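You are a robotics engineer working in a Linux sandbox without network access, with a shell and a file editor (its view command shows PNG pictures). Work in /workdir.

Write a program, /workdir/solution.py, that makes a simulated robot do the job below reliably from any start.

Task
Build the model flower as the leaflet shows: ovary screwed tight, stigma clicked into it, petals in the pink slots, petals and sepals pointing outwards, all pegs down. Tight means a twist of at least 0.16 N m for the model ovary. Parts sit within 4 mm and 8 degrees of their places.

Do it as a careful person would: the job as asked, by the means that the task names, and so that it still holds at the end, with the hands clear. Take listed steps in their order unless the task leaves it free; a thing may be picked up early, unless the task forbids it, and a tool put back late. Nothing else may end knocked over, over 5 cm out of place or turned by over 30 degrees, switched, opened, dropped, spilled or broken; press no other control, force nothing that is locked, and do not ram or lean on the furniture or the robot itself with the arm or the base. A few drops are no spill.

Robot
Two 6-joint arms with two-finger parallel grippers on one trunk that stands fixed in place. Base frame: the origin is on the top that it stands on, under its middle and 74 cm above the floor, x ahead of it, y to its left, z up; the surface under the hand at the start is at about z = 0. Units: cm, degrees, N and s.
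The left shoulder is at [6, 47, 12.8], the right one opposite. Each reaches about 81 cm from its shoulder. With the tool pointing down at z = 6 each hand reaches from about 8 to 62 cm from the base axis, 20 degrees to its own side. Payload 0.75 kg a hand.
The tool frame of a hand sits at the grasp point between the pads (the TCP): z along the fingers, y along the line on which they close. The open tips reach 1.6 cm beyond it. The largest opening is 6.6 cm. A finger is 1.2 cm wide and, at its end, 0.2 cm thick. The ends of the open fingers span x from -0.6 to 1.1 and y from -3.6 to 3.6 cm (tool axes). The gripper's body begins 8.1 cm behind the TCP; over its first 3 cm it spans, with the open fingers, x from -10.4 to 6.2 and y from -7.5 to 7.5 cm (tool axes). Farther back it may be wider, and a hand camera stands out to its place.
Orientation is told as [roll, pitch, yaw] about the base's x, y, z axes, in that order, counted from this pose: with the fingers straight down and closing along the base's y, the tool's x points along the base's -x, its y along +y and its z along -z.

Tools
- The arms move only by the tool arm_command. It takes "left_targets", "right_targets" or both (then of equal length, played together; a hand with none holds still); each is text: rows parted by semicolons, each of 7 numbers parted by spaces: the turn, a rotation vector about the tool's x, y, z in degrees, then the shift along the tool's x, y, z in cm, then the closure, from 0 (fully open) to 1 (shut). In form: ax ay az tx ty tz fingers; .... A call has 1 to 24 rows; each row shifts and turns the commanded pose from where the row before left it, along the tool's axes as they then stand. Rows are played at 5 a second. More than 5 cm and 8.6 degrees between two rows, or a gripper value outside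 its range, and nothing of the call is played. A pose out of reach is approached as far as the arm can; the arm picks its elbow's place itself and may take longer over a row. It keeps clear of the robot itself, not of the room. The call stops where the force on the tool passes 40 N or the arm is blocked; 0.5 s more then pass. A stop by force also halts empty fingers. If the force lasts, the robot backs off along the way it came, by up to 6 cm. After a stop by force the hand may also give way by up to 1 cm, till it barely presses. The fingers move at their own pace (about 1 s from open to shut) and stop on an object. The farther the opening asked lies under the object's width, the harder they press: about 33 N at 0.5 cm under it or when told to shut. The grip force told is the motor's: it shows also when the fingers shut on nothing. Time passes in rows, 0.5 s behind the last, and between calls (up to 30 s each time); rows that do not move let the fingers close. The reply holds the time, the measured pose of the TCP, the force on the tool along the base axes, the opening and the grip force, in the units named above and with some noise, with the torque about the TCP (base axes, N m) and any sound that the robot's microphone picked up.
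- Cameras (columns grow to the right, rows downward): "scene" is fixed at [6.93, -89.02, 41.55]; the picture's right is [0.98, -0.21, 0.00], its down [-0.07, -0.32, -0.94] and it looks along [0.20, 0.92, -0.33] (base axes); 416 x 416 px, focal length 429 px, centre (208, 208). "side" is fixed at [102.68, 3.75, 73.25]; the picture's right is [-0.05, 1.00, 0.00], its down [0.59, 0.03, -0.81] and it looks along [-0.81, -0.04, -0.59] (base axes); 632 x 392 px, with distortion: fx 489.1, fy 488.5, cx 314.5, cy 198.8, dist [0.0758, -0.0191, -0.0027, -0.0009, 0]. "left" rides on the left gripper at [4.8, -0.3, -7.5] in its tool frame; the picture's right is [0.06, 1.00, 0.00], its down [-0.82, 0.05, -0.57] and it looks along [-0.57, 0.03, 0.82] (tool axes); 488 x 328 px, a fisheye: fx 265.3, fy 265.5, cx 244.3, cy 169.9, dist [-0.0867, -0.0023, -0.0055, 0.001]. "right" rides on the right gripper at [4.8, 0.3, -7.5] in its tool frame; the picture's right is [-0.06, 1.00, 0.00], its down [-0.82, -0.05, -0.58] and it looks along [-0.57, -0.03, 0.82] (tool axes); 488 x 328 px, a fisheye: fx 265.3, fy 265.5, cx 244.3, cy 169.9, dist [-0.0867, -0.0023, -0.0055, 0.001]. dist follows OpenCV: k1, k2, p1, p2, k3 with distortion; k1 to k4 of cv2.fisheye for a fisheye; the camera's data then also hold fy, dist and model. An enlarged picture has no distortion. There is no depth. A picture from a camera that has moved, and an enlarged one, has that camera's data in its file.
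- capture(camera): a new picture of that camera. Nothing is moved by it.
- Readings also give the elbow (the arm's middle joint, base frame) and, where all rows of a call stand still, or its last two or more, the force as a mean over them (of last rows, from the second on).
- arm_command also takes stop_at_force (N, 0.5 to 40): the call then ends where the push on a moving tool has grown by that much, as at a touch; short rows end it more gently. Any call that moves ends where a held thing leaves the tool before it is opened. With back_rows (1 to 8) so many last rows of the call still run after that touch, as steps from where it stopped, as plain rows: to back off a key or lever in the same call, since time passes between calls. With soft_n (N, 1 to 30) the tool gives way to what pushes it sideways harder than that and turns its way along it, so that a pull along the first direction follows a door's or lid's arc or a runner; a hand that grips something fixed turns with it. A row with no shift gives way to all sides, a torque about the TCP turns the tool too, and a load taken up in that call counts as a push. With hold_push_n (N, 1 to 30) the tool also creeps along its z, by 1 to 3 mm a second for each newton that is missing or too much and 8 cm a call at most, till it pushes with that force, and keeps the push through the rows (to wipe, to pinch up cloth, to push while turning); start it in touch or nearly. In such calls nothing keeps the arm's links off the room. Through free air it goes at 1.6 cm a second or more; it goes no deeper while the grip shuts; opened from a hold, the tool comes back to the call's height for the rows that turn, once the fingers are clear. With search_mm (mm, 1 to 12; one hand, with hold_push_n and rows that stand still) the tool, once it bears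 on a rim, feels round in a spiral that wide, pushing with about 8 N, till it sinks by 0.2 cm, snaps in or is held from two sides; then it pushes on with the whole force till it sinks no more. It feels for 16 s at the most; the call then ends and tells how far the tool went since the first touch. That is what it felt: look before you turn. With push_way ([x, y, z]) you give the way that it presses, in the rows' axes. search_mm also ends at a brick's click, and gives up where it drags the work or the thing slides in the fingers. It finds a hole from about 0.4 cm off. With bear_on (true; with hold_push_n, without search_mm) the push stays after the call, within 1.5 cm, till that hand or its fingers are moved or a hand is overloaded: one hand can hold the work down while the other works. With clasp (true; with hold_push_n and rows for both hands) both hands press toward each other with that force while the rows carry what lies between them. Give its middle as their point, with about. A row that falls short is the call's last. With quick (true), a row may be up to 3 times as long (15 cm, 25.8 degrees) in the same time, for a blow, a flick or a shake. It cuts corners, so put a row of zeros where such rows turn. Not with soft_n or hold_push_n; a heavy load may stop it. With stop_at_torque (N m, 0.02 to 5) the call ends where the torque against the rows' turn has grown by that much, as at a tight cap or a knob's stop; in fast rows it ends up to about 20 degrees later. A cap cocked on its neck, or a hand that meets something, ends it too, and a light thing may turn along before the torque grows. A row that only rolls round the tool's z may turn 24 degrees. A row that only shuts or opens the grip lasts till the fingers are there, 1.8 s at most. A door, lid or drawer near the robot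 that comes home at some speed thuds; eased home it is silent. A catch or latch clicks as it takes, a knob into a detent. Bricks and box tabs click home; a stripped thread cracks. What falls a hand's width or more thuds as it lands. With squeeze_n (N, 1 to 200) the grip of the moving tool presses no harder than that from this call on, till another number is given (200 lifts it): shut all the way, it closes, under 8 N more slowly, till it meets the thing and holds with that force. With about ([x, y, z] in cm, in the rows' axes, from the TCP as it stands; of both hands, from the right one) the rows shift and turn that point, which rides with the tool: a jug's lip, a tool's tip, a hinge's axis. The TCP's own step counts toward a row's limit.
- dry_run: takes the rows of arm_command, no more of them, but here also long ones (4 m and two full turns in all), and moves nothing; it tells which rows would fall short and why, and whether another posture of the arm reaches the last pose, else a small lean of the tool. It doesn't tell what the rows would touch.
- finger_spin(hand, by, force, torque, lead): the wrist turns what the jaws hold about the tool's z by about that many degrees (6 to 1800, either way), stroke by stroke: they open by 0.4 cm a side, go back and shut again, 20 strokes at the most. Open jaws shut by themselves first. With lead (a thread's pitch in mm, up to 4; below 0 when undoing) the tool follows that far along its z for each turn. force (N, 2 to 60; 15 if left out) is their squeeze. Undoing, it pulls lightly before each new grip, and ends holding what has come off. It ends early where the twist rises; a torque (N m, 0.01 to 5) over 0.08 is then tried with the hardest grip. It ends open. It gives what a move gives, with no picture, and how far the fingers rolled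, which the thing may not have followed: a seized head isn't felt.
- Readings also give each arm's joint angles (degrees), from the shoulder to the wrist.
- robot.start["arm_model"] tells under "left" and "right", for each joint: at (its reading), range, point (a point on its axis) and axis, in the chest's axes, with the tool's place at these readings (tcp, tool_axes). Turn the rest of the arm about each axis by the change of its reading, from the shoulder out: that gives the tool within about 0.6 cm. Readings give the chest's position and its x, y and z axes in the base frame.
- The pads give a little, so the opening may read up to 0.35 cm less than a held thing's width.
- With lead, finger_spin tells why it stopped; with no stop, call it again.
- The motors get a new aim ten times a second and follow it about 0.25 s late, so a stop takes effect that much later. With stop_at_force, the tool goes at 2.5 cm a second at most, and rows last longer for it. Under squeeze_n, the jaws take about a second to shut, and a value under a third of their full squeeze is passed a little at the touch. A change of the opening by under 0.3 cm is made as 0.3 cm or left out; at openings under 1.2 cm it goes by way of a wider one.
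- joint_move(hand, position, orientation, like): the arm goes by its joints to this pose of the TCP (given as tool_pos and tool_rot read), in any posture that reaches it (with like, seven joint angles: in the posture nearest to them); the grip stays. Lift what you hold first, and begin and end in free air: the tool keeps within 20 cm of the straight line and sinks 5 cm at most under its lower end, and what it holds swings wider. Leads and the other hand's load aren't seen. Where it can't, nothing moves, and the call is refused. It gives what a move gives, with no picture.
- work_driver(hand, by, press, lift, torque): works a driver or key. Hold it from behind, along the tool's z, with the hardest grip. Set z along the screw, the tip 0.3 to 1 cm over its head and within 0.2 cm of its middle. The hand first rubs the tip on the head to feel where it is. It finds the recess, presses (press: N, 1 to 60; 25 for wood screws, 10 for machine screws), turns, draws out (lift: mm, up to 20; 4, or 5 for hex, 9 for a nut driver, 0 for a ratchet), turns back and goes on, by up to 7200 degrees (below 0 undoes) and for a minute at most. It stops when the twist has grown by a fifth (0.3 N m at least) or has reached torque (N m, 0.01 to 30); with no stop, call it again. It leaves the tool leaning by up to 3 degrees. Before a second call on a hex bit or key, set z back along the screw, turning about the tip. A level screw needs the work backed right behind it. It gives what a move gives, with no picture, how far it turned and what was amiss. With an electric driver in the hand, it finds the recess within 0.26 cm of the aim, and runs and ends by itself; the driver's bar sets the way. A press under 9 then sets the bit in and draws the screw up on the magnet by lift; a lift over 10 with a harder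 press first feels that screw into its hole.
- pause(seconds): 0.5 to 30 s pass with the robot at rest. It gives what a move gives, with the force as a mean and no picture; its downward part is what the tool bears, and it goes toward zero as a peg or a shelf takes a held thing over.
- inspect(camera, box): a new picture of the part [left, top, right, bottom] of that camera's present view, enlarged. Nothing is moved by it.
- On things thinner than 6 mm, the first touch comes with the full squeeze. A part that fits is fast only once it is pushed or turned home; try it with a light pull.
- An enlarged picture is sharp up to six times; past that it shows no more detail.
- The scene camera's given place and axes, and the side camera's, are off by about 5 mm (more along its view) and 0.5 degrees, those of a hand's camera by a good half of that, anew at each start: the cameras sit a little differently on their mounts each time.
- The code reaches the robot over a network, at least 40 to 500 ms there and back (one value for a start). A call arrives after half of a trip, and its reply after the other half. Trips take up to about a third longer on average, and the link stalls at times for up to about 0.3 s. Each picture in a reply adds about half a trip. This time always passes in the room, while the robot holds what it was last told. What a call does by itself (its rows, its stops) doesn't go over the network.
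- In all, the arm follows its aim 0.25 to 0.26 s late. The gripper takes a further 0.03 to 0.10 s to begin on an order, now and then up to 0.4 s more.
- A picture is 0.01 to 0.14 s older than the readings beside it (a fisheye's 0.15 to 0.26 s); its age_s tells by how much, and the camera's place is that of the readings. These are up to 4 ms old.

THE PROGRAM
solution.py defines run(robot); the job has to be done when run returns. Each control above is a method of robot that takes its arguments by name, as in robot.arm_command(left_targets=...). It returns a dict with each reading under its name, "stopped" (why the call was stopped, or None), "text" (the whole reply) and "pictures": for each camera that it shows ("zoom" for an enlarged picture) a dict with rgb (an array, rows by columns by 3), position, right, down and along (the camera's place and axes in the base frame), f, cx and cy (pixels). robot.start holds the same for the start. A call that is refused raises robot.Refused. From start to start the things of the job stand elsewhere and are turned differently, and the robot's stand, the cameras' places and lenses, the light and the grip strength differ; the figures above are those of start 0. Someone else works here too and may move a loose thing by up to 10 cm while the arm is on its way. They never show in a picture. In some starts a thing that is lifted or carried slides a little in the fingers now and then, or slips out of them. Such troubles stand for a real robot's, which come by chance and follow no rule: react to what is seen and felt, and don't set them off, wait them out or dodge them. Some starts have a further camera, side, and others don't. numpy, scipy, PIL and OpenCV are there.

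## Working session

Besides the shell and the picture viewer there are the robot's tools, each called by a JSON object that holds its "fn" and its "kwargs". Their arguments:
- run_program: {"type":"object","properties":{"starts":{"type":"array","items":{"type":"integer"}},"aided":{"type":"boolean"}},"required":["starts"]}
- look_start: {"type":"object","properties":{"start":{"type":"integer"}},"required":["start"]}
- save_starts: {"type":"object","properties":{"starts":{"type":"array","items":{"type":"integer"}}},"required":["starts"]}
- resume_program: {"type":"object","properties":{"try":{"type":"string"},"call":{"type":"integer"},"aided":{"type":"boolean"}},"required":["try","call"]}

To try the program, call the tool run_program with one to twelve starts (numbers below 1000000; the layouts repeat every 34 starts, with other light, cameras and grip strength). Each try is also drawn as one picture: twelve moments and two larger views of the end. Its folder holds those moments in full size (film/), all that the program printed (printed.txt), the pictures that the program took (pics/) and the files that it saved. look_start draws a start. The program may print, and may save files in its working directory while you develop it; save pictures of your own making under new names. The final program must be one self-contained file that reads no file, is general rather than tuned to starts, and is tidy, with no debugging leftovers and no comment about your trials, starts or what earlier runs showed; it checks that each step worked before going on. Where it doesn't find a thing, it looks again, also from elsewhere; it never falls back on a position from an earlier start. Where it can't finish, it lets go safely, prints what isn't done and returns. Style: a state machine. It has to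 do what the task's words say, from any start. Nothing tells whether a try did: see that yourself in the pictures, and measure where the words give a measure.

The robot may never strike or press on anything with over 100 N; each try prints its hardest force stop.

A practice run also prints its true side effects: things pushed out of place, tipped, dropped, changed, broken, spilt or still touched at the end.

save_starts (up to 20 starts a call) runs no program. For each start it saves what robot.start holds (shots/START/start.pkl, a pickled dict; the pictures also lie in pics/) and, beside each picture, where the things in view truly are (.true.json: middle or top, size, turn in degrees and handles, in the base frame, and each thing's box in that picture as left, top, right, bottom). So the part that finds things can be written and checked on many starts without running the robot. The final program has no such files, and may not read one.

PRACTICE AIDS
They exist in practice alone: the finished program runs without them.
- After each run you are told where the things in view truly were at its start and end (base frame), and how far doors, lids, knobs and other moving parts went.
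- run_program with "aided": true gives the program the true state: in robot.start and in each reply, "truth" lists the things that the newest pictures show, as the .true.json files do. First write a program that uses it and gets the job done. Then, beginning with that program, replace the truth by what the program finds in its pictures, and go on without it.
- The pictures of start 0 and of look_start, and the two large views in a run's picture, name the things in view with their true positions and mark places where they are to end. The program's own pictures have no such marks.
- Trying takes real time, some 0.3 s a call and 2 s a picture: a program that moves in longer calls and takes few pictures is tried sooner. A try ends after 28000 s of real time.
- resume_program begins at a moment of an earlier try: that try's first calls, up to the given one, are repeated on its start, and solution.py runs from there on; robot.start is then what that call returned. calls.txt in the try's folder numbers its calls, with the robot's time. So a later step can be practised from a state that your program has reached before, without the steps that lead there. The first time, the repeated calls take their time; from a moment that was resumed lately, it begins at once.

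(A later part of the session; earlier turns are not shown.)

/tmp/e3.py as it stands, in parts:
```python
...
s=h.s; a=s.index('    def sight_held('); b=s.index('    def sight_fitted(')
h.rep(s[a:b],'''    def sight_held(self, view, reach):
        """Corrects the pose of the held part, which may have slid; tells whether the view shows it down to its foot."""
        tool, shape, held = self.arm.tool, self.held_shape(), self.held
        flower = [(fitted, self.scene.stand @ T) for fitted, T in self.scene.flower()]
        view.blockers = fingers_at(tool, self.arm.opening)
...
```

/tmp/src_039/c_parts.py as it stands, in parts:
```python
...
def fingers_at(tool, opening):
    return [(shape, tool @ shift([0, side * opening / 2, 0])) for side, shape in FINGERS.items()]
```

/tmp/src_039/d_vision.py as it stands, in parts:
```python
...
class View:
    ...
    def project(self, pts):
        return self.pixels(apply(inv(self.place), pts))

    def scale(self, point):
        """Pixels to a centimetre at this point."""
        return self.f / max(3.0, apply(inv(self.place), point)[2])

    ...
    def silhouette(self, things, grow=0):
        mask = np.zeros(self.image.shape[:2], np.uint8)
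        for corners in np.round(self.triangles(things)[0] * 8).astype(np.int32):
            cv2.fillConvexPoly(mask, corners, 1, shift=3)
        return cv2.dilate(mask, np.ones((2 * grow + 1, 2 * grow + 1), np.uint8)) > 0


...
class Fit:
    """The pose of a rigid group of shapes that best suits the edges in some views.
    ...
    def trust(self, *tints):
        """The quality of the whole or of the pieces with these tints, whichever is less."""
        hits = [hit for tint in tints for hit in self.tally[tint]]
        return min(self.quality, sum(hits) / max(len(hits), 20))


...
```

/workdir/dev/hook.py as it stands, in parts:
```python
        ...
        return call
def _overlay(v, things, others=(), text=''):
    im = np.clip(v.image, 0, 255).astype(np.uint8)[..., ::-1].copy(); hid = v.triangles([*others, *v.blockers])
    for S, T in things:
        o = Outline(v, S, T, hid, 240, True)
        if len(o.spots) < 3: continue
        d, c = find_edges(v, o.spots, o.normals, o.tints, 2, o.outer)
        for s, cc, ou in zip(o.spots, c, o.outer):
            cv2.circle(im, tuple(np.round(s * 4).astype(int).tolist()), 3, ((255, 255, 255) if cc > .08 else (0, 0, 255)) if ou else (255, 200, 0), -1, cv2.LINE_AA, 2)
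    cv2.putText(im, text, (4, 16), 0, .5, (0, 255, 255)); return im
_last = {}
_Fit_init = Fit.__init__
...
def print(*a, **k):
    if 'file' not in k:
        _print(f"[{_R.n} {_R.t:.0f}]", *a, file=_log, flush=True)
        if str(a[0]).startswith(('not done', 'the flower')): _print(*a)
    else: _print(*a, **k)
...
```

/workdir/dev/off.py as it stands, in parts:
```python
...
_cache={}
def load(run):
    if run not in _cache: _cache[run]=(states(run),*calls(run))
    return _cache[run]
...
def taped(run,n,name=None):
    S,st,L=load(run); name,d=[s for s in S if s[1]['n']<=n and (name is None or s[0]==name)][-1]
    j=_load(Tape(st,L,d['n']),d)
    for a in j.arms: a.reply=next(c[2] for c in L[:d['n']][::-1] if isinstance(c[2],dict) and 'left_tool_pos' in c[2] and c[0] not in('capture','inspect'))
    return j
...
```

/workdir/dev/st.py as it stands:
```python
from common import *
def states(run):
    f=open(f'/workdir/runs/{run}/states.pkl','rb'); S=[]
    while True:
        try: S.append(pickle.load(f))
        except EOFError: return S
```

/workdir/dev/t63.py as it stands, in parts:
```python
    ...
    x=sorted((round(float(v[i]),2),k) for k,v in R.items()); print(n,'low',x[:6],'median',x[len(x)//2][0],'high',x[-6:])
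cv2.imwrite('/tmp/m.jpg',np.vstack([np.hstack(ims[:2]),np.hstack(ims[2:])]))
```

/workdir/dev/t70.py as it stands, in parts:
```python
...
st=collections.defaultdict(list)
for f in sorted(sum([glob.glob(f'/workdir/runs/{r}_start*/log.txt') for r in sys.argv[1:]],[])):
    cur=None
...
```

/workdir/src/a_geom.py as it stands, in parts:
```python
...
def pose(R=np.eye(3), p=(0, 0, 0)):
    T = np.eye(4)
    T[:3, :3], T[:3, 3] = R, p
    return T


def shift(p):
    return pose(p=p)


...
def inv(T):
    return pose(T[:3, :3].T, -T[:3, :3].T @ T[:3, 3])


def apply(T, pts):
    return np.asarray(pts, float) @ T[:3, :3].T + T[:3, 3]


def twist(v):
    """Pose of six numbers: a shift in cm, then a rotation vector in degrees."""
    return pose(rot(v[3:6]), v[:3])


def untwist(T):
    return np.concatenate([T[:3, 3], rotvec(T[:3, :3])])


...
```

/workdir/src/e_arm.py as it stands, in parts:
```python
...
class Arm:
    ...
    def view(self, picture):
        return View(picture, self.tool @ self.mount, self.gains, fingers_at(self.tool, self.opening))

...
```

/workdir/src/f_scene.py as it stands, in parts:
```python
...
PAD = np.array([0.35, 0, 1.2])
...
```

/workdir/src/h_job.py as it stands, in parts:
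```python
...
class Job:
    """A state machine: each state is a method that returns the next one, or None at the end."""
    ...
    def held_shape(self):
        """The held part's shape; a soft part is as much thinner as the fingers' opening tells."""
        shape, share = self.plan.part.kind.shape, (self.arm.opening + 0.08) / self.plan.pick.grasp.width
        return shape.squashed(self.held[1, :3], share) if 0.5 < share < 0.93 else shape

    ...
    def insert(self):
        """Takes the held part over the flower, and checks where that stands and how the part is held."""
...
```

```bash
cd /workdir && cat dev/off.py; grep -h 'sight_held' runs/03[679]_start*/log.txt runs/040_start*/log.txt | wc -l; grep 'sight_held' runs/03[679]_start*/log.txt runs/040_start*/log.txt | grep -v ' n1 ' | sed 's/runs\///; s/\/log.txt//; s/  */ /g' | cut -c1-150 | head -60
```

```text
"""offline job: off.job(run, state-call) and views of given pictures with the arm at that reading"""
import sys; sys.path.insert(0,'/workdir/dev')
from st import *
import st as _st
_src=open('/workdir/dev/hook.py').read(); exec(_src[_src.index('REGAIN ='):_src.index('def STOP')])
exec(_src[_src.index('EXPOSE = {}'):_src.index('class Rec')])
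_cache={}
def load(run):
    if run not in _cache: _cache[run]=(states(run),*calls(run))
    return _cache[run]
def job_at(run,n,name=None):
    S,st,L=load(run); name,d=[s for s in S if s[1]['n']<=n and (name is None or s[0]==name)][-1]
    return _load(Still(st),d)
def view_at(job,run,pic):
    S,st,L=load(run); k=0; last=None
    for i,(n,kw,o) in enumerate(L):
        if n in('capture','inspect'):
            k+=1
            if k==pic:
                for a in job.arms: a.note(last)
                a=job.arms[HANDS.index(kw['camera'])]; job.arm=a; p=list(o['pictures'].values())[0]
                return a.view(p if n=='inspect' else straightened(p))
        elif isinstance(o,dict) and 'left_tool_pos' in o: last=o
def call_of(run,pic):
    S,st,L=load(run); return [i+1 for i,c in enumerate(L) if c[0] in('capture','inspect')][pic-1]
load_job=_load
class Tape:
    class Refused(Exception): pass
    def __init__(s,st,L,n): s.start=st; s.L=L; s.n=n; s.pic=sum(c[0] in('capture','inspect') for c in L[:n])
    def __getattr__(s,name):
        def call(**kw):
            c=s.L[s.n]
            if c[0]!=name: raise EOFError
            s.n+=1; s.pic+=name in('capture','inspect'); return c[2]
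        return call
def taped(run,n,name=None):
    S,st,L=load(run); name,d=[s for s in S if s[1]['n']<=n and (name is None or s[0]==name)][-1]
    j=_load(Tape(st,L,d['n']),d)
    for a in j.arms: a.reply=next(c[2] for c in L[:d['n']][::-1] if isinstance(c[2],dict) and 'left_tool_pos' in c[2] and c[0] not in('capture','inspect'))
    return j
def gname(g): return f"{azimuth(g.tool[:3,1])-90:.0f}/{-math.degrees(math.atan2(np.cross(g.tool[:3,1],EZ)@g.tool[:3,2],-g.tool[2,2])):.0f}"
2054
037_start1019:[257 427] sight_held True pic 67 q 0.88 t 0.88 seen 0.34 n7 [-0.12 0.02 0.38 -0.17 2.9 -0.06]
037_start1019:[314 511] sight_held True pic 83 q 0.94 t 0.94 seen 0.36 n2 [ 0. 0. -0.02 0.31 3.38 -0.36]
037_start1019:[377 610] sight_held False pic 100 q 0.81 t 0.71 seen 0.72 n31 [-0.21 -0.01 0.28 -0.1 -4.23 -0.18]
037_start128:[228 382] sight_held True pic 61 q 0.84 t 0.84 seen 0.62 n3 [-0.49 -0.01 0.1 0.4 15.65 -0.59]
037_start128:[280 468] sight_held True pic 78 q 0.78 t 0.78 seen 0.30 n31 [-0.03 -0. 0.23 0.02 -3.06 0.79]
037_start128:[282 474] sight_held True pic 79 q 0.75 t 0.75 seen 0.16 n31 [ -0.66 0.02 -0.12 0.52 -30.97 -0.16]
037_start128:[337 555] sight_held True pic 94 q 0.70 t 0.70 seen 0.24 n31 [-0.09 0.02 0.3 -0.36 -0.1 -0.01]
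037_start129:[160 257] sight_held True pic 46 q 0.78 t 0.78 seen 0.44 n31 [-0.05 0.01 0.67 0.07 -4.87 -0.42]
037_start129:[255 367] sight_held True pic 67 q 0.84 t 0.84 seen 0.45 n2 [ 0.21 -0.01 -0.17 -0.37 -1.33 -0.26]
037_start129:[257 369] sight_held True pic 68 q 0.83 t 0.83 seen 0.48 n3 [ 0.02 -0.02 -0.13 -0.16 11.52 -0.12]
037_start129:[260 373] sight_held True pic 69 q 0.90 t 0.90 seen 0.49 n3 [ 0.06 0.03 0.29 0.38 14.46 -0.82]
037_start129:[295 427] sight_held True pic 77 q 0.80 t 0.80 seen 0.39 n2 [ 0.05 -0. 0.01 0.11 5.04 -0.07]
037_start129:[386 529] sight_held True pic 95 q 0.86 t 0.86 seen 0.97 n14 [ 0.21 0. -0.18 0.87 -1.59 0.08]
037_start129:[459 618] sight_held False pic 111 q 0.57 t 0.52 seen 0.69 n31 [ -0.09 0.02 0.28 0.68 -29.13 0.41]
037_start129:[463 624] sight_held True pic 112 q 1.00 t 1.00 seen 0.82 n2 [-0.08 0. 0.07 -0.28 6.61 -0.03]
037_start131:[71 116] sight_held True pic 27 q 0.97 t 0.97 seen 1.00 n4 [-0.06 -0.01 0.02 0.19 -0.13 0.38]
037_start132:[144 235] sight_held True pic 41 q 1.00 t 1.00 seen 0.58 n2 [0. 0. 0.11 0.18 4.68 0.39]
037_start132:[227 339] sight_held True pic 62 q 0.89 t 0.89 seen 0.30 n7 [ 0.01 0. 0.43 -0.26 -3.37 -0.42]
037_start132:[272 392] sight_held True pic 72 q 0.94 t 0.94 seen 0.33 n2 [-0.04 0.01 0.1 -0.07 2.29 -0.38]
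037_start134:[259 391] sight_held True pic 73 q 0.80 t 0.80 seen 0.23 n31 [ 0.36 0.01 0.02 0.02 30.3 0.04]
037_start134:[279 416] sight_held True pic 78 q 0.80 t 0.80 seen 0.22 n5 [ 0.23 0. -0.02 0.07 30.22 0.18]
037_start2027:[201 317] sight_held True pic 56 q 0.91 t 0.91 seen 0.81 n4 [ 0.63 0.02 -0.03 0.44 -22.91 1.48]
037_start2049:[77 148] sight_held True pic 28 q 0.78 t 0.78 seen 1.00 n31 [ 0.01 0.02 0.01 0. -0.46 -0.12]
037_start2049:[235 430] sight_held True pic 64 q 0.75 t 0.75 seen 0.37 n31 [-0.06 0.01 0.28 -0.28 -1.84 -0.27]
037_start2049:[282 500] sight_held True pic 75 q 0.79 t 0.79 seen 0.40 n31 [-0.07 0.02 0.28 0.04 -1.47 0.3 ]
037_start2049:[291 510] sight_held True pic 77 q 0.73 t 0.73 seen 0.37 n31 [ 0.02 0.02 0.46 -0.44 -3.23 -0.11]
037_start2049:[379 644] sight_held False pic 95 q 0.85 t 0.64 seen 0.68 n31 [-0.02 0. 0.07 0.12 -0.59 0.15]
037_start2071:[268 396] sight_held True pic 70 q 0.76 t 0.76 seen 0.38 n22 [-0.58 0.02 -0.04 0.31 0.3 -0.16]
037_start2071:[272 401] sight_held True pic 72 q 0.75 t 0.75 seen 0.43 n31 [ 0.51 0.01 -0.13 -0.16 -1.27 -0.12]
037_start2071:[379 543] sight_held True pic 97 q 0.72 t 0.65 seen 0.70 n31 [-0.2 -0.01 0.59 0.18 -2.53 0.28]
039_start136:[62 112] sight_held True pic 26 q 0.79 t 0.79 seen 0.90 n31 [-0.13 -0.01 0.08 -0.53 -2.34 0.52]
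039_start136:[64 114] sight_held True pic 27 q 0.88 t 0.88 seen 0.78 n5 [ 0.02 0.02 0.32 -0.37 24.05 -0.53]
039_start136:[100 177] sight_held True pic 33 q 0.80 t 0.80 seen 1.00 n31 [-0.09 -0.03 0.05 -0.14 -0.74 0.34]
039_start136:[414 654] sight_held True pic 101 q 0.88 t 0.71 seen 0.69 n31 [0.01 0.01 0.02 0.07 0.02 0.1 ]
039_start137:[250 457] sight_held True pic 68 q 0.97 t 0.97 seen 0.37 n2 [-0.01 0. -0.03 -0.03 5.15 -0.12]
039_start137:[309 553] sight_held True pic 83 q 0.97 t 0.97 seen 0.35 n3 [ 0.02 0.01 -0.06 -0.53 8.98 0.28]
039_start138:[340 492] sight_held True pic 88 q 0.75 t 0.61 seen 0.83 n31 [ 0.01 -0.01 -0.29 1.28 -0.46 1.76]
039_start138:[344 500] sight_held True pic 90 q 0.81 t 0.67 seen 0.76 n31 [ 0.01 0.01 -0.02 0. 0.18 0.16]
039_start139:[164 324] sight_held True pic 45 q 0.85 t 0.85 seen 0.49 n4 [-0.1 0.01 0.22 0.03 -3.06 0.14]
039_start139:[292 534] sight_held True pic 76 q 0.94 t 0.94 seen 0.38 n2 [ 0.02 -0. 0.01 -0.03 4.07 0.22]
039_start149:[73 125] sight_held True pic 27 q 0.88 t 0.88 seen 0.99 n4 [-0.07 -0.02 0. 0.25 -0.15 -0.41]
039_start155:[139 249] sight_held True pic 37 q 0.73 t 0.73 seen 0.58 n31 [ 0.09 0. 0.03 -0.13 -0.73 -1.62]
039_start155:[318 488] sight_held True pic 79 q 0.85 t 0.85 seen 0.16 n6 [ 0.07 0.01 0.07 -0.26 -33.37 0.22]
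039_start155:[320 490] sight_held True pic 80 q 0.93 t 0.93 seen 0.27 n10 [-0.31 0. 0.42 0.23 36.48 -0.6 ]
039_start155:[439 659] sight_held True pic 107 q 0.79 t 0.79 seen 0.76 n31 [ -0.13 -0.03 0.42 -0.18 -11.53 -1.15]
039_start160:[374 541] sight_held True pic 95 q 0.89 t 0.71 seen 0.72 n31 [-0. 0.01 0.03 0.03 0.13 0.05]
039_start160:[376 543] sight_held True pic 96 q 0.89 t 0.71 seen 0.73 n31 [ 0. 0. -0.01 0.01 -0.22 0.06]
039_start160:[383 549] sight_held True pic 97 q 0.71 t 0.69 seen 0.75 n31 [-0.26 -0.03 0.59 -0.14 -9.91 -0.15]
040_start175:[324 589] sight_held True pic 86 q 1.00 t 1.00 seen 0.46 n3 [ 0.1 -0. -0.05 0.23 11.9 -0.02]
040_start177:[76 135] sight_held True pic 28 q 0.94 t 0.94 seen 1.00 n4 [-0.05 0.01 0.02 0.23 -0.44 -0.18]
040_start185:[289 424] sight_held True pic 76 q 0.86 t 0.86 seen 0.36 n31 [ 0.75 -0.02 0.64 -0.1 31.8 0.16]
040_start188:[276 408] sight_held True pic 68 q 0.92 t 0.92 seen 0.44 n2 [-0.01 0.01 0.07 0.33 4.1 0.01]
040_start188:[278 410] sight_held False pic 69 q 0.65 t 0.65 seen 0.18 n31 [ 0.41 0. -0.13 -0.05 -1.51 0.1 ]
040_start188:[322 463] sight_held True pic 79 q 0.79 t 0.79 seen 0.32 n7 [-0.11 0.01 0.36 0.22 -1.73 0. ]
040_start188:[370 526] sight_held True pic 89 q 0.83 t 0.71 seen 0.75 n31 [-0.01 -0. 0.2 0.27 -9.8 -0.33]
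040_start193:[259 398] sight_held True pic 69 q 0.77 t 0.77 seen 0.45 n31 [-0.59 -0. 0.44 -0.08 31.66 -0.04]
040_start193:[277 418] sight_held True pic 73 q 0.74 t 0.74 seen 0.47 n31 [ 0.05 -0.01 -0.08 0.09 0.66 0.07]
040_start193:[284 426] sight_held True pic 75 q 0.76 t 0.76 seen 0.48 n31 [ 0. -0.03 -0.02 -0.16 0.27 0.17]
040_start193:[299 441] sight_held True pic 78 q 0.83 t 0.83 seen 0.37 n5 [ 0.11 -0.02 -0. -0.18 31.3 0.3 ]
040_start193:[338 506] sight_held True pic 91 q 0.86 t 0.86 seen 0.48 n3 [ 0.02 0. 0.05 -0.17 14.69 0.21]
```

```bash
cd /workdir && cat src/e_arm.py
```

```text
# ---------------------------------------------------------------- the arms

MOUNTS = {"left": twist([4.755, -0.285, -7.52, -28.08, -26.445, 83.65]),
          "right": twist([4.755, 0.285, -7.52, -26.865, -28.53, 90.22])}
WAIST, SHOULDER = np.eye(6, dtype=int)[:2]
STRAIGHT = 14  # the elbow's reading below which rows can't be relied on to bend it again
TOUCH = 12  # an upward force, in N, that is more than the joints' friction


class Stopped(Exception):
    """A move ended before its last row."""


class Arm:
    """One arm, moved by its joints. Poses and angles are the true ones, as far as the calibration knows them."""

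    JITTER = np.array([0.09, 0.2, 0.28, 0.13, 0.25, 0.12])  # degrees by which a joint's small move may miss
    STIFFNESS = np.array([3.3, 3.3, 3.6, 1.2, 1.2, 1.0])  # N m a degree

    def __init__(self, robot, hand):
        self.robot, self.hand = robot, hand
        self.side = 1 if hand == "left" else -1
        self.chain = Chain(hand, robot.start)
        self.lens, self.mount, self.gains = robot.start["pictures"][hand], MOUNTS[hand], np.ones(3)
        self.offsets = np.zeros(6)
        self.lags = {way: np.zeros(6) for way in (-1, 0, 1)}
        self.closure, self.sure, self.heard = 0.0, False, ""
        self.note(robot.start)
        self.aim = self.read
        self.gains = self.view(straightened(self.lens)).gains()

    # What the arm reads

    def note(self, reply):
        turned = Rotation.from_euler("xyz", reply[self.hand + "_tool_rot"], degrees=True).as_matrix()
        self.read = self.chain.inverse(pose(turned @ FINGERS_DOWN, reply[self.hand + "_tool_pos"]))
        angles = np.delete(reply[self.hand + "_joint angles"], 2)
        if self.read is None or np.abs(self.read - angles).max() > 2:
            self.read = angles
        self.opening, self.reply = reply[self.hand + "_gripper_width"], reply
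        self.heard += str(reply.get("heard") or "")

    @property
    def joints(self):
        return self.read + self.offsets

    @property
    def tool(self):
        return self.chain.forward(self.joints)

    @property
    def bearing(self):
        """The force with which the hand bears on what is under it."""
        return self.reply[self.hand + "_wrist_force"][2]

    @property
    def torque(self):
        """The twist about the tool's z that the wrist puts out, its own friction included."""
        return -float(self.tool[:3, 2] @ self.reply[self.hand + "_torque"])

    def solve(self, T):
        """Joint angles for this pose of the tool, or None where they would be near a limit or a dead point."""
        q = self.chain.inverse(T)
        if q is None:
            return None
        read, (low, high) = q - self.offsets, self.chain.limits.T
        easy = self.bend(q) > 26 and q[2] < 165 and abs(q[3]) < 115 and min(q[4], read[4]) > 14
        return q if easy and (read > low + 3).all() and (read < high - 3).all() else None

    def lifted(self, q, rise):
        """Joint angles that take the hand up from q by so many cm, by turning the shoulder alone."""
        span = np.linalg.norm((self.chain.forward(q)[:3, 3] - self.chain.shoulder)[:2])
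        return q - math.degrees(rise / span) * SHOULDER

    def bend(self, q):
        """The elbow's angle at these joint angles: the true one or the one that is read, whichever is less."""
        return 0 if q is None else q[2] - max(0, self.offsets[2])

    def backed(self, distance):
        """Joint angles that draw the hand back along its fingers; near full stretch the shoulder lifts it instead."""
        q = self.chain.inverse(self.tool @ shift(-distance * EZ))
        return q if self.bend(q) > 24 else self.lifted(self.joints, distance)

    # Pictures

    def view(self, picture):
        return View(picture, self.tool @ self.mount, self.gains, fingers_at(self.tool, self.opening))

    def look(self):
        return self.view(straightened(self.robot.capture(camera=self.hand)["pictures"][self.hand]))

    def zoom(self, points, pad=1.0):
        """An enlarged view that holds these points and a pad of some centimetres round them."""
        local = apply(inv(self.tool @ self.mount), points)
        local[:, 2] = np.maximum(local[:, 2], 1.0)
        px = cv2.fisheye.projectPoints(local[:, None], np.zeros(3), np.zeros(3), lens_matrix(self.lens),
                                       np.array(self.lens["dist"]))[0][:, 0]
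        pad = pad * self.lens["f"] / np.linalg.norm(local, axis=1).min()
        rows, columns = self.lens["rgb"].shape[:2]
        frame_low, frame_high = np.array([(columns - rows) / 2 - 20, 0]), np.array([(columns + rows) / 2 + 20, rows])
        low = np.clip(px.min(0) - pad, frame_low, frame_high - 80)
        high = np.clip(px.max(0) + pad, low + 80, frame_high)
        box = [int(v) for v in (*low, *high)]
        return self.view(self.robot.inspect(camera=self.hand, box=box)["pictures"]["zoom"])

    # Moves

    def aim_for(self, q, ways):
        """The aim at which joints that move in these ways (-1, 0, 1) come to rest at q, against weight and friction."""
        elbow, wrist, _ = self.chain.links(q)
        sag = 0.02 * sum(np.linalg.norm((p - self.chain.shoulder)[:2]) for p in (elbow, wrist))
        friction = np.array([0.28, 0.3 + 0.35 * sag, 0.45, 0.15, 0.15, 0.25])
        learnt = np.array([self.lags[way][k] for k, way in enumerate(ways)])
        return q - self.offsets - np.array([0, sag, 0.5, 0, 0, 0]) + ways * friction - learnt

    def learn(self, q, ways):
        for k, (way, miss) in enumerate(zip(ways, np.clip(self.joints - q, -0.8, 0.8))):
            if way:
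                self.lags[way][k] += 0.35 * miss
                self.lags[-way][k] += 0.1 * miss
        self.lags = {way: np.clip(lag, -1.2, 1.2) for way, lag in self.lags.items()}
        self.lags[0] = (self.lags[1] + self.lags[-1]) / 2

    def play(self, aims, **options):
        """Sends joint aims as rows; an aim that is too far for one row takes several."""
        longest, fine = np.array([4.4, 7.6]) * (3 if options.get("quick") else 1), [self.aim]
        for aim in aims:
            count = int((gap(self.chain.forward(fine[-1]), self.chain.forward(aim)) / longest).max()) + 1
            fine += [*np.linspace(fine[-1], aim, count + 1)[1:]]
        for k in range(0, len(fine) - 1, 24):
            poses = [self.chain.forward(q) for q in fine[k:k + 25]]
            moves = [untwist(inv(a) @ b) for a, b in zip(poses, poses[1:])]
            rows = ";".join(" ".join(f"{v:.5f}" for v in (*move[3:], *move[:3], self.closure)) for move in moves)
            self.note(self.robot.arm_command(**{self.hand + "_targets": rows}, **options))
            self.aim = fine[k + len(moves)]
            if self.reply["stopped"] or "out of reach" in self.reply["text"] or self.read[2] < STRAIGHT:
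                self.lose_aim()
                raise Stopped(self.reply["stopped"] or "out of reach")

    def lose_aim(self):
        self.aim, self.sure = self.aim_for(self.joints, np.zeros(6, int)), False

    def regain_aim(self):
        """Makes the commanded pose known again, and bends a stretched elbow; the hand must be in free air."""
        if not self.sure:
            self.lose_aim()
            if self.aim[2] < 22:
                self.aim = self.lifted(self.aim + (34 - self.aim[2]) * np.array([0, -0.5, 1, 0, -0.5, 0]), 4)
            T = self.chain.forward(self.aim)
            angles = Rotation.from_matrix(T[:3, :3] @ FINGERS_DOWN).as_euler("xyz", degrees=True)
            self.note(self.robot.joint_move(hand=self.hand, position=T[:3, 3].tolist(), orientation=angles.tolist(),
                                            like=np.insert(self.aim, 2, 0).tolist()))
            self.sure = True

    def follow(self, path, pace=9.0, free=True, settle=2, **options):
        """Goes through these joint angles at up to pace cm a row, starting and ending gently."""
        corners = [self.joints, *path]
        fine = np.vstack([np.linspace(a, b, 12, endpoint=False) for a, b in zip(corners, corners[1:])] + [path[-1]])
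        poses = [self.chain.forward(q) for q in fine]
        moves = np.array([gap(a, b) for a, b in zip(poses, poses[1:])]) / [1, 2]
        effort = np.cumsum([0, *np.maximum(moves.max(1), np.abs(np.diff(fine, axis=0)).max(1) / 2.2) / pace + 1e-6])
        for count in itertools.count(1):
            steps = np.minimum(1, np.minimum(np.arange(count) + 1, count - np.arange(count) - 0.4) / 2.2)
            if steps.sum() >= effort[-1]:
                break
        marks = np.cumsum(steps) * effort[-1] / steps.sum()
        ways, last, aims = np.zeros(6, int), self.joints, []
        for q in np.column_stack([np.interp(marks, effort, column) for column in fine.T]):
            moved = np.abs(q - last) > 0.12
            ways, last = np.where(moved, np.sign(q - last), ways).astype(int), np.where(moved, q, last)
            aims.append(self.aim_for(q, ways))
        self.play(aims + aims[-1:] * settle, quick=pace > 3.5, **options)
        if free:
            self.learn(path[-1], ways)

    def line(self, T, pace=3.0, free=True):
        """Moves the tool straight to this pose."""
        path = [self.chain.inverse(blend(self.tool, T, t)) for t in np.linspace(0, 1, 5)[1:]]
        if any(q is None for q in path):
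            raise Stopped("out of reach")
        self.follow(path, pace, free)

    def trim(self, T, point, bounds, tries=6):
        """Nudges the fewest joints until a point of the tool is where it would be at T, or the hand touches down.

        bounds holds the errors that may remain: sideways and upward in cm, and in degrees.
        """
        weights = 1 / np.repeat(bounds, (2, 1, 3))
        for attempt in range(tries + 1):
            if self.bearing > TOUCH:
                self.relax()
                return False
            q = self.joints
            error = self.miss(q, T, point) * weights
            if max(np.linalg.norm(error[:2]), abs(error[2]), np.linalg.norm(error[3:])) < 1:
                return True
            if attempt == tries:
                return False
            J = np.column_stack([error - self.miss(q + 0.01 * e, T, point) * weights for e in np.eye(6)]) / 0.01
            options = []
            for chosen in list(itertools.product((0, 1), repeat=6))[1:]:
                A = J * chosen
                change = np.linalg.lstsq(A, error, rcond=1e-6)[0] * chosen
                options.append((((error - A @ change) ** 2).sum() + ((A * self.JITTER) ** 2).sum(), change))
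            change = min(options, key=lambda option: option[0])[1]
            change *= min(1, 5 / np.abs(change).max())
            ways = np.sign(change).astype(int)
            aim = self.aim_for(q + change, ways)
            count = int(np.abs(change).max() / 2) + 1
            self.play([self.aim + (aim - self.aim) * (k + 1) / count for k in range(count)])
            self.learn(q + change, ways)

    def lower(self, distance, pace=0.5):
        """Moves the hand down by so many cm, or up, by turning the shoulder alone."""
        aim = self.aim.copy()
        aim[1] = self.aim_for(self.lifted(self.joints, -distance), SHOULDER * (1 if distance > 0 else -1))[1]
        self.play([*np.linspace(self.aim, aim, int(abs(aim[1] - self.aim[1]) / pace) + 2)[1:], aim])

    def push(self, newtons):
        """Bears down by that much more, by shifting each joint's aim as far as the joint would give way."""
        rises = [self.chain.forward(self.joints + 0.01 * e)[2, 3] - self.tool[2, 3] for e in np.eye(6)]
        self.play([self.aim - newtons * np.array(rises) / 100 / math.radians(0.01) / self.STIFFNESS] * 2)

    def relax(self):
        """Stops bearing on whatever the hand touches."""
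        self.play([*np.linspace(self.aim, self.aim_for(self.joints, np.zeros(6, int)), 4)[1:]], quick=True)

    def miss(self, q, T, point):
        here = self.chain.forward(q)
        return np.concatenate([apply(T, point) - apply(here, point), rotvec(T[:3, :3] @ here[:3, :3].T)])

    def set_opening(self, opening):
        """The fingers go to this opening with the next move."""
        self.closure = float(np.clip(1 - opening / 6.6, 0, 1))

    def grip(self, opening, **options):
        self.set_opening(opening)
        self.play([self.aim], **options)


def calibrate(arms, sightings):
    """Sets the arms' joint offsets and camera mounts from sightings of the disc.

    A sighting holds an arm, its readings, and the disc's pose in its camera's axes.
    Gives the disc's pose and the misfit of the sightings, which is about 1 if they agree.
    """
    spreads = np.array([1.2, 0.5, 0.5, 3.5, 3.5, 3.5, 0.25, 0.25, 0.25, 0.3, 0.3, 0.3])
    arm, read, seen = sightings[0]
    first = arm.chain.forward(read + arm.offsets) @ arm.mount @ seen

    def disc(x):
        return pose(rot_z(azimuth(first[:3, 0]) + x[2]), [first[0, 3] + x[0], first[1, 3] + x[1], DISC_LEVEL])

    def residuals(x):
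        errors = dict(zip(arms, x[3:].reshape(-1, 12)))
        found = [error / spreads for error in errors.values()]
        for arm, read, seen in sightings:
            T = arm.chain.forward(read + errors[arm][:6]) @ MOUNTS[arm.hand] @ twist(errors[arm][6:]) @ seen
            found.append(untwist(inv(disc(x)) @ nearest_spoke(T, disc(x))) / np.repeat((0.05, 0.2), 3))
        return np.concatenate(found)

    result = least_squares(residuals, np.zeros(3 + 12 * len(arms)))
    for arm, error in zip(arms, result.x[3:].reshape(-1, 12)):
        arm.offsets, arm.mount = error[:6], MOUNTS[arm.hand] @ twist(error[6:])
    return disc(result.x), math.sqrt(2 * result.cost / (6 * len(sightings)))


def nearest_spoke(T, like):
    """The disc looks the same every fifth of a turn; this is the one of its poses that is nearest to another."""
    return min((T @ spoke for spoke in SPOKES), key=lambda option: gap(option, like)[1])
```

```bash
cd /workdir && cat dev/st.py | head -30 && cat > dev/t71.py <<'E'
import sys,re,glob; sys.path.insert(0,'/workdir/dev')
from off import *
import off
_src=open('/workdir/dev/hook.py').read(); exec(_src[_src.index('def _overlay'):_src.index('_last = {}')])
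cases=[]
for f in sorted(glob.glob('/workdir/runs/03[679]_start*/log.txt')+glob.glob('/workdir/runs/040_start*/log.txt')):
    for l in open(f):
        m=re.match(r'\[(\d+) \d+\]\s+sight_held \w+ pic (\d+) .* n(\d+) \[(.*)\]',l)
        if m and int(m.group(3))>1 and abs(float(m.group(4).split()[4]))>8: cases.append((f.split('/')[-2],int(m.group(1)),int(m.group(2))))
print(len(cases))
ims=[]
def probe(self,view,reach,tag):
    tool, shape, held = self.arm.tool, self.held_shape(), self.held
    flower = [(fitted, self.scene.stand @ T) for fitted, T in self.scene.flower()]
    view.blockers = fingers_at(tool, self.arm.opening)
    ev={t:view.evidence(t) for t in set(shape.tints)}
    evidence=np.max([*ev.values()],axis=0)
    def fit_from(guess, reach):
        fit = Fit([shape], tool @ guess, [view], reach, np.array([0.5, 0.15, 0.5, 3, 10, 3]) * reach, flower, pivot=inv(guess) @ shift(PAD), lenience=0.25)
        return fit, fit.trust(shape.tints[0])
    cover=lambda f: evidence[view.silhouette([(shape,f.pose)])].sum()
    first, t0 = fit_from(held, reach); best,trust=first,t0
    for x, z, angle in itertools.product((0, 0.6, -0.6), (0, 0.6), (0, 14, -14, 32, -32)):
        if trust > 0.75 or best.quality > 0.9: break
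        fit, other = fit_from(shift(PAD) @ twist([x, 0, z, 0, angle, 0]) @ shift(-PAD) @ held, 0.5)
        if other > max(trust, 0.6) + 0.12: best, trust = fit, other
    d=untwist(inv(shift(PAD))@inv(tool)@best.pose@inv(held)@shift(PAD))
    print(tag,self.plan.part.kind.name,f'first t {t0:.2f} seen {first.seen:.2f} cover {cover(first):.0f} | best t {trust:.2f} seen {best.seen:.2f} cover {cover(best):.0f}',d.round(1),flush=True)
    if best is not first:
        px=view.project(apply(tool,PAD[None]))[0]; s=view.scale(apply(tool,PAD))*4.5
        row=[]
        for f in (first,best):
            im=_overlay(view,[(shape,f.pose)],flower)
            M=np.array([[300/(2*s),0,150-px[0]*300/(2*s)],[0,300/(2*s),150-px[1]*300/(2*s)]]); im=cv2.warpAffine(im,M,(300,300),flags=cv2.INTER_CUBIC)
            cv2.putText(im,tag[4:]+f' {cover(f):.0f}',(2,14),0,.45,(0,255,255)); row.append(im)
        ims.append(cv2.hconcat(row))
orig=Job.sight_held
for run,n,pic in cases:
    S,st,L=load(run); name,d=[s for s in S if s[1]['n']<n][-1]
    j=taped(run,n-1)
    def sh(self,view,reach):
        if self.robot.pic==pic: probe(self,view,reach,f'{run} {pic}'); raise EOFError
        return orig(self,view,reach)
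    Job.sight_held=sh
    try: getattr(j,name)(); print(run,pic,'not reached')
    except EOFError: pass
    except Exception as e: print(run,pic,repr(e))
    off._cache.clear()
while len(ims)%4: ims.append(np.zeros_like(ims[0]))
cv2.imwrite('/tmp/m.jpg',cv2.vconcat([cv2.hconcat(ims[i:i+4]) for i in range(0,len(ims),4)]))
E
cd dev && time python3 t71.py
```

```text
from common import *
def states(run):
    f=open(f'/workdir/runs/{run}/states.pkl','rb'); S=[]
    while True:
        try: S.append(pickle.load(f))
        except EOFError: return S
22
037_start128 61 sepal first t 0.56 seen 0.63 cover 6049 | best t 0.84 seen 0.62 cover 7007 [-0.5 -0.  -0.   0.5 15.6 -0.5]
037_start128 79 petal first t 0.71 seen 0.30 cover 6322 | best t 0.71 seen 0.30 cover 6322 [ 0.   0.  -0.  -0.   0.2  0.1]
037_start129 68 petal first t 0.59 seen 0.45 cover 244 | best t 0.83 seen 0.48 cover 1101 [ 0.  -0.  -0.1 -0.1 11.5 -0.2]
037_start129 69 petal first t 0.66 seen 0.48 cover 805 | best t 0.90 seen 0.49 cover 1437 [-0.   0.   0.3  0.6 14.5 -0.7]
037_start129 111 stamen first t 0.15 seen 0.34 cover 245 | best t 0.15 seen 0.34 cover 245 [ 0.  -0.   0.   0.2 -0.8 -0. ]
037_start134 73 petal first t 0.70 seen 0.22 cover 367 | best t 0.70 seen 0.22 cover 367 [ 0.   0.   0.   0.   0.1 -0.1]
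037_start134 78 petal first t 0.65 seen 0.20 cover 392 | best t 0.80 seen 0.22 cover -744 [ 0.2  0.   0.1 -0.  30.2  0.2]
037_start2027 56 sepal first t 0.63 seen 0.82 cover 24802 | best t 0.91 seen 0.81 cover 26932 [  0.6   0.   -0.2   0.8 -22.9   1.3]
039_start136 27 ovary first t 0.71 seen 0.90 cover 2834 | best t 0.88 seen 0.78 cover 3024 [-0.2  0.   0.3 -0.  24.  -0.7]
039_start137 83 petal first t 0.69 seen 0.36 cover 2960 | best t 0.97 seen 0.35 cover 3885 [ 0.   0.  -0.1 -0.6  9.   0.1]
039_start155 79 petal first t 0.59 seen 0.37 cover 5180 | best t 0.85 seen 0.16 cover 732 [  0.1   0.    0.   -0.1 -33.4   0.3]
039_start155 80 petal first t 0.43 seen 0.29 cover -1894 | best t 0.93 seen 0.27 cover 4176 [-0.1  0.   0.3  0.5 36.5 -0.4]
039_start155 107 stigma first t 0.70 seen 0.78 cover 6459 | best t 0.70 seen 0.78 cover 6459 [ 0.   0.  -0.  -0.   0.1  0.1]
039_start160 97 stigma first t 0.62 seen 0.73 cover 5828 | best t 0.62 seen 0.73 cover 5828 [-0.   0.   0.  -0.1 -0.1  0. ]
040_start175 86 petal first t 0.59 seen 0.45 cover 13313 | best t 1.00 seen 0.46 cover 16326 [ 0.1 -0.  -0.   0.2 11.9  0. ]
040_start185 76 petal first t 0.74 seen 0.41 cover 2532 | best t 0.74 seen 0.41 cover 2532 [-0.  -0.  -0.  -0.   0.3  0. ]
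040_start188 89 stigma first t 0.64 seen 0.79 cover 1724 | best t 0.64 seen 0.79 cover 1724 [-0.   0.  -0.   0.1  0.1  0. ]
040_start193 69 petal first t 0.75 seen 0.45 cover 1520 | best t 0.75 seen 0.45 cover 1520 [ 0.  -0.  -0.   0.   0.5  0.1]
040_start193 78 not reached
040_start193 91 petal first t 0.72 seen 0.44 cover 982 | best t 0.86 seen 0.48 cover 1293 [ 0.   0.   0.1 -0.2 14.7  0.2]
040_start201 93 stigma first t 0.55 seen 0.71 cover 1770 | best t 0.73 seen 0.89 cover 546 [ 0.4  0.   0.5  0.1 14.4  0.2]
040_start201 94 stigma first t 0.40 seen 0.87 cover 637 | best t 0.98 seen 0.71 cover 1864 [ -0.3   0.   -0.5  -0.1 -14.9  -0.2]
real	0m10.793s
user	0m9.894s
sys	0m0.968s
```

View /tmp/m.jpg

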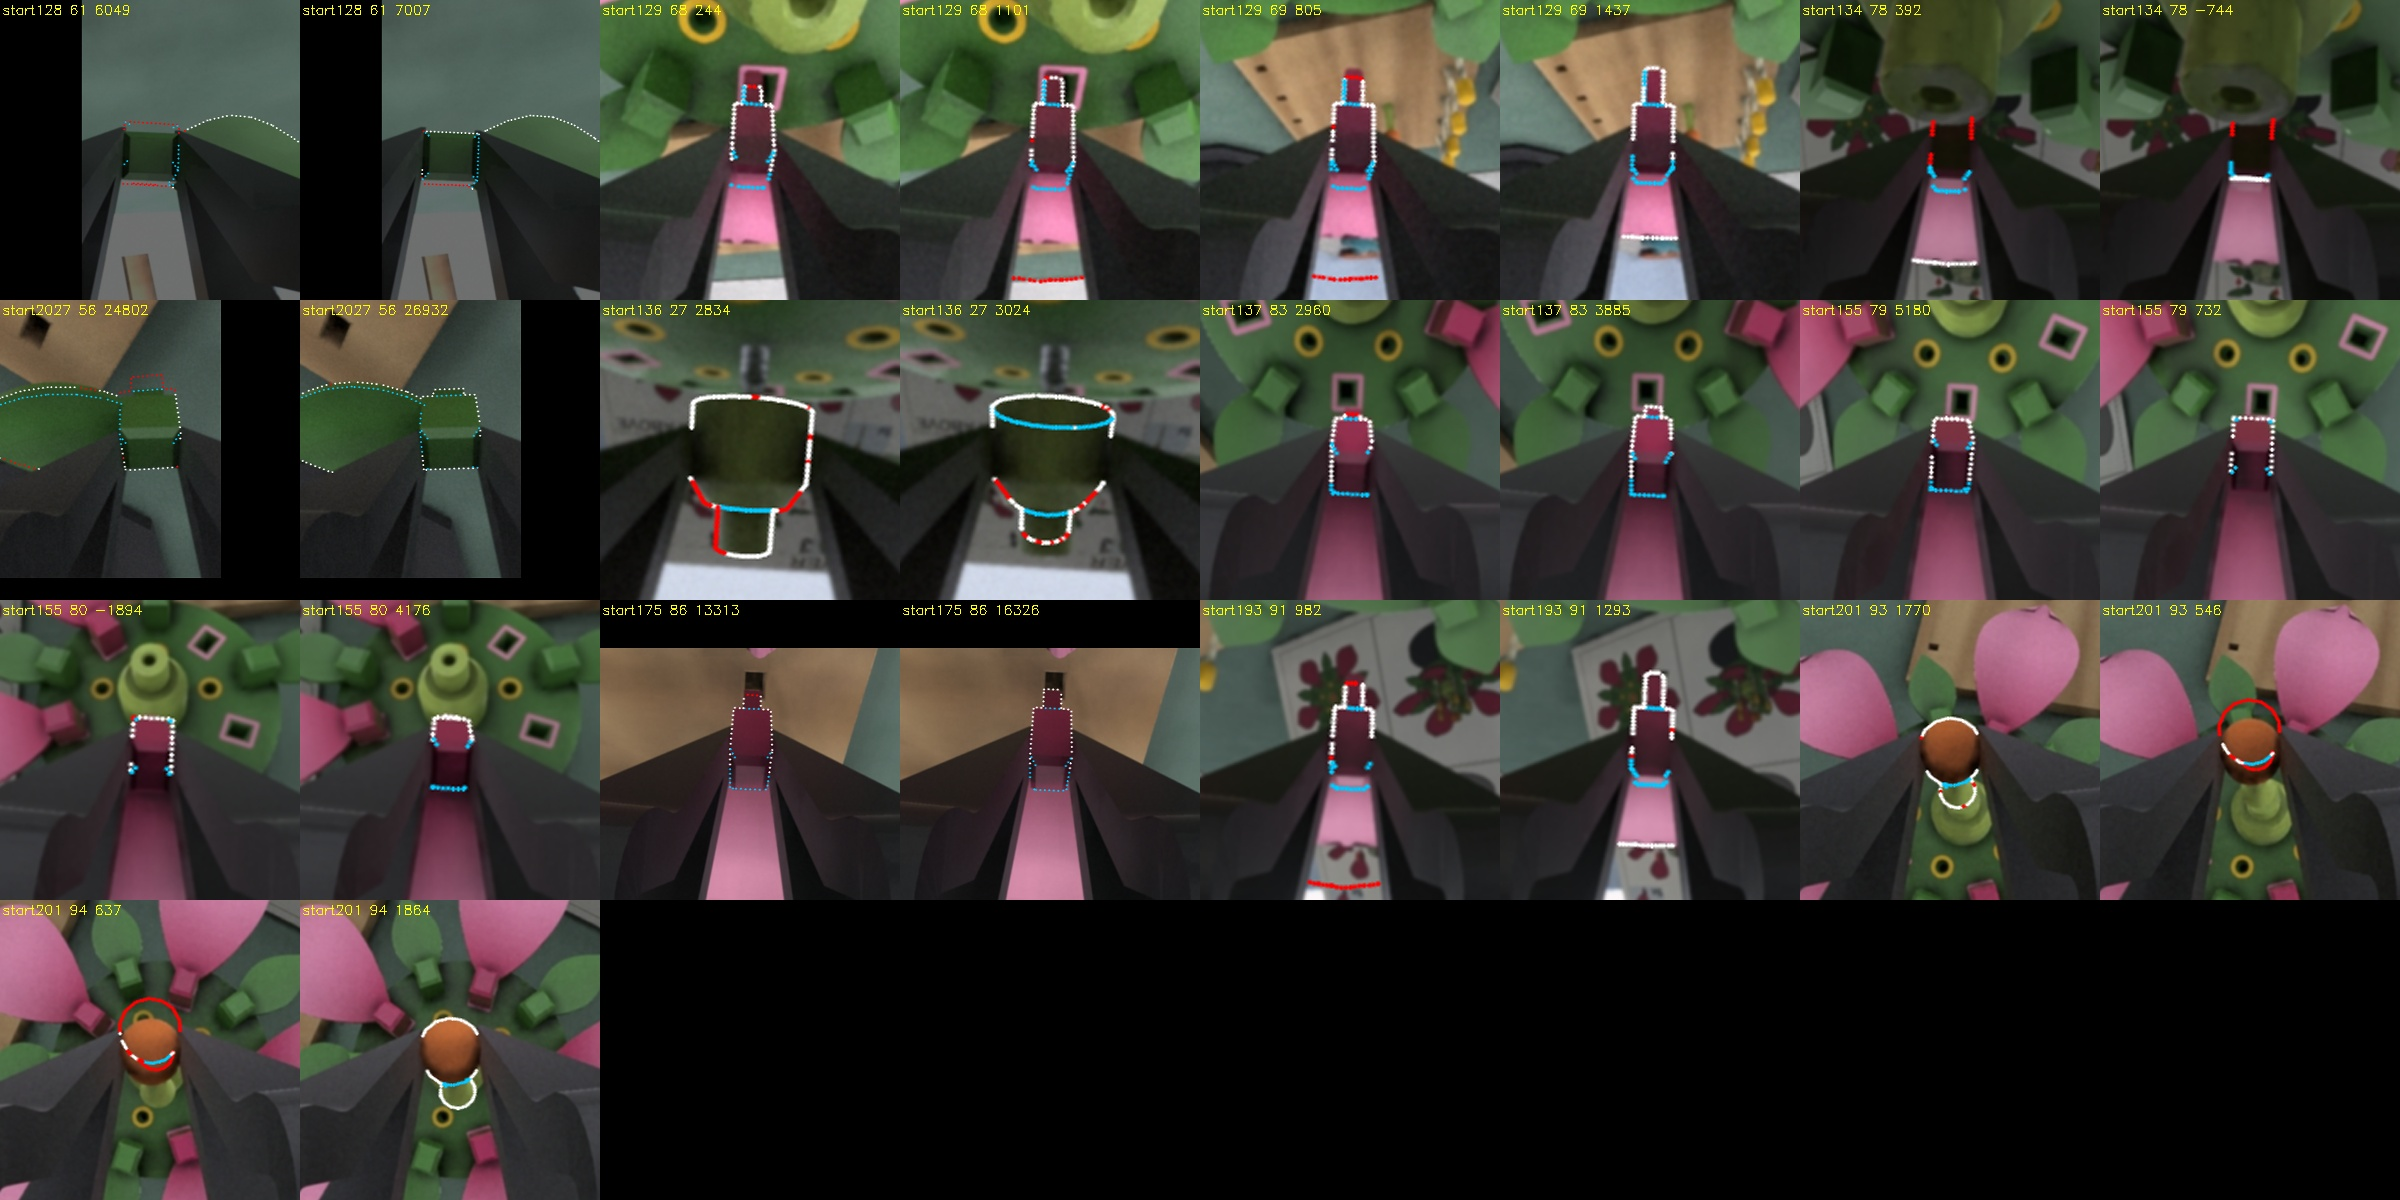

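```bash
cd /workdir/dev && sed -i 's/abs(float(m.group(4).split()\[4\]))>8/abs(float(m.group(4).split()[4]))<=8/' t71.py && sed -i "s/    print(tag,self.plan/    if best is not first: print(tag,self.plan/" t71.py && python3 t71.py
```

```text
41
037_start1019 67 petal first t 0.49 seen 0.37 cover 14874 | best t 0.88 seen 0.34 cover 17848 [-0.1  0.   0.4 -0.2  2.9 -0.1]
037_start1019 83 petal first t 0.65 seen 0.35 cover 4590 | best t 0.94 seen 0.36 cover 4730 [ 0.   0.  -0.   0.3  3.4 -0.4]
037_start129 67 petal first t 0.66 seen 0.39 cover 302 | best t 0.84 seen 0.45 cover 243 [ 0.2 -0.  -0.2 -0.4 -1.3 -0.3]
037_start129 77 petal first t 0.66 seen 0.40 cover 2996 | best t 0.80 seen 0.39 cover 3153 [ 0.  -0.   0.   0.1  5.  -0.1]
037_start129 95 stigma first t 0.68 seen 0.91 cover 1775 | best t 0.86 seen 0.97 cover 1757 [ 0.2  0.  -0.2  0.9 -1.6 -0.1]
037_start129 112 stamen first t 0.73 seen 0.82 cover 2364 | best t 1.00 seen 0.82 cover 2658 [-0.1  0.   0.1 -0.3  6.6 -0. ]
037_start131 27 ovary first t 0.61 seen 1.00 cover 29602 | best t 0.97 seen 1.00 cover 28306 [-0.1 -0.   0.   0.3 -0.1  0.3]
037_start132 41 sepal first t 0.74 seen 0.59 cover 779 | best t 1.00 seen 0.58 cover 900 [0.  0.  0.1 0.2 4.7 0.4]
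037_start132 62 petal first t 0.74 seen 0.39 cover 5604 | best t 0.89 seen 0.30 cover 5599 [-0.   0.   0.4 -0.3 -3.4 -0.4]
037_start132 72 petal first t 0.66 seen 0.31 cover 4503 | best t 0.94 seen 0.33 cover 4828 [-0.   0.   0.1 -0.1  2.3 -0.4]
037_start2071 70 petal first t 0.59 seen 0.44 cover 18245 | best t 0.76 seen 0.38 cover 17441 [-0.6  0.  -0.   0.3  0.3 -0.2]
037_start2071 72 petal first t 0.62 seen 0.33 cover 3036 | best t 0.75 seen 0.43 cover 2904 [ 0.5  0.  -0.1 -0.2 -1.3 -0.1]
039_start137 68 petal first t 0.65 seen 0.38 cover 3119 | best t 0.97 seen 0.37 cover 3233 [-0.   0.  -0.  -0.   5.2 -0.1]
039_start139 45 sepal first t 0.71 seen 0.49 cover 3066 | best t 0.85 seen 0.49 cover 3058 [-0.   0.   0.2  0.1 -3.1  0.1]
039_start139 76 petal first t 0.67 seen 0.39 cover 3505 | best t 0.94 seen 0.38 cover 3680 [ 0.  -0.   0.  -0.   4.1  0.2]
039_start149 27 ovary first t 0.68 seen 1.00 cover 31058 | best t 0.88 seen 0.99 cover 30108 [-0.1 -0.   0.   0.1 -0.2 -0.5]
040_start177 28 ovary first t 0.65 seen 0.99 cover 35516 | best t 0.94 seen 1.00 cover 34287 [-0.   0.   0.   0.2 -0.4 -0.2]
040_start188 68 petal first t 0.66 seen 0.42 cover 1097 | best t 0.92 seen 0.44 cover 1193 [-0.   0.   0.1  0.3  4.1  0. ]
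040_start188 79 petal first t 0.66 seen 0.39 cover 3042 | best t 0.79 seen 0.32 cover 3070 [-0.1  0.   0.4  0.2 -1.7  0. ]
040_start201 29 ovary first t 0.67 seen 1.00 cover 25766 | best t 0.86 seen 1.00 cover 24957 [-0.   0.  -0.   0.2 -0.5 -0.2]
```

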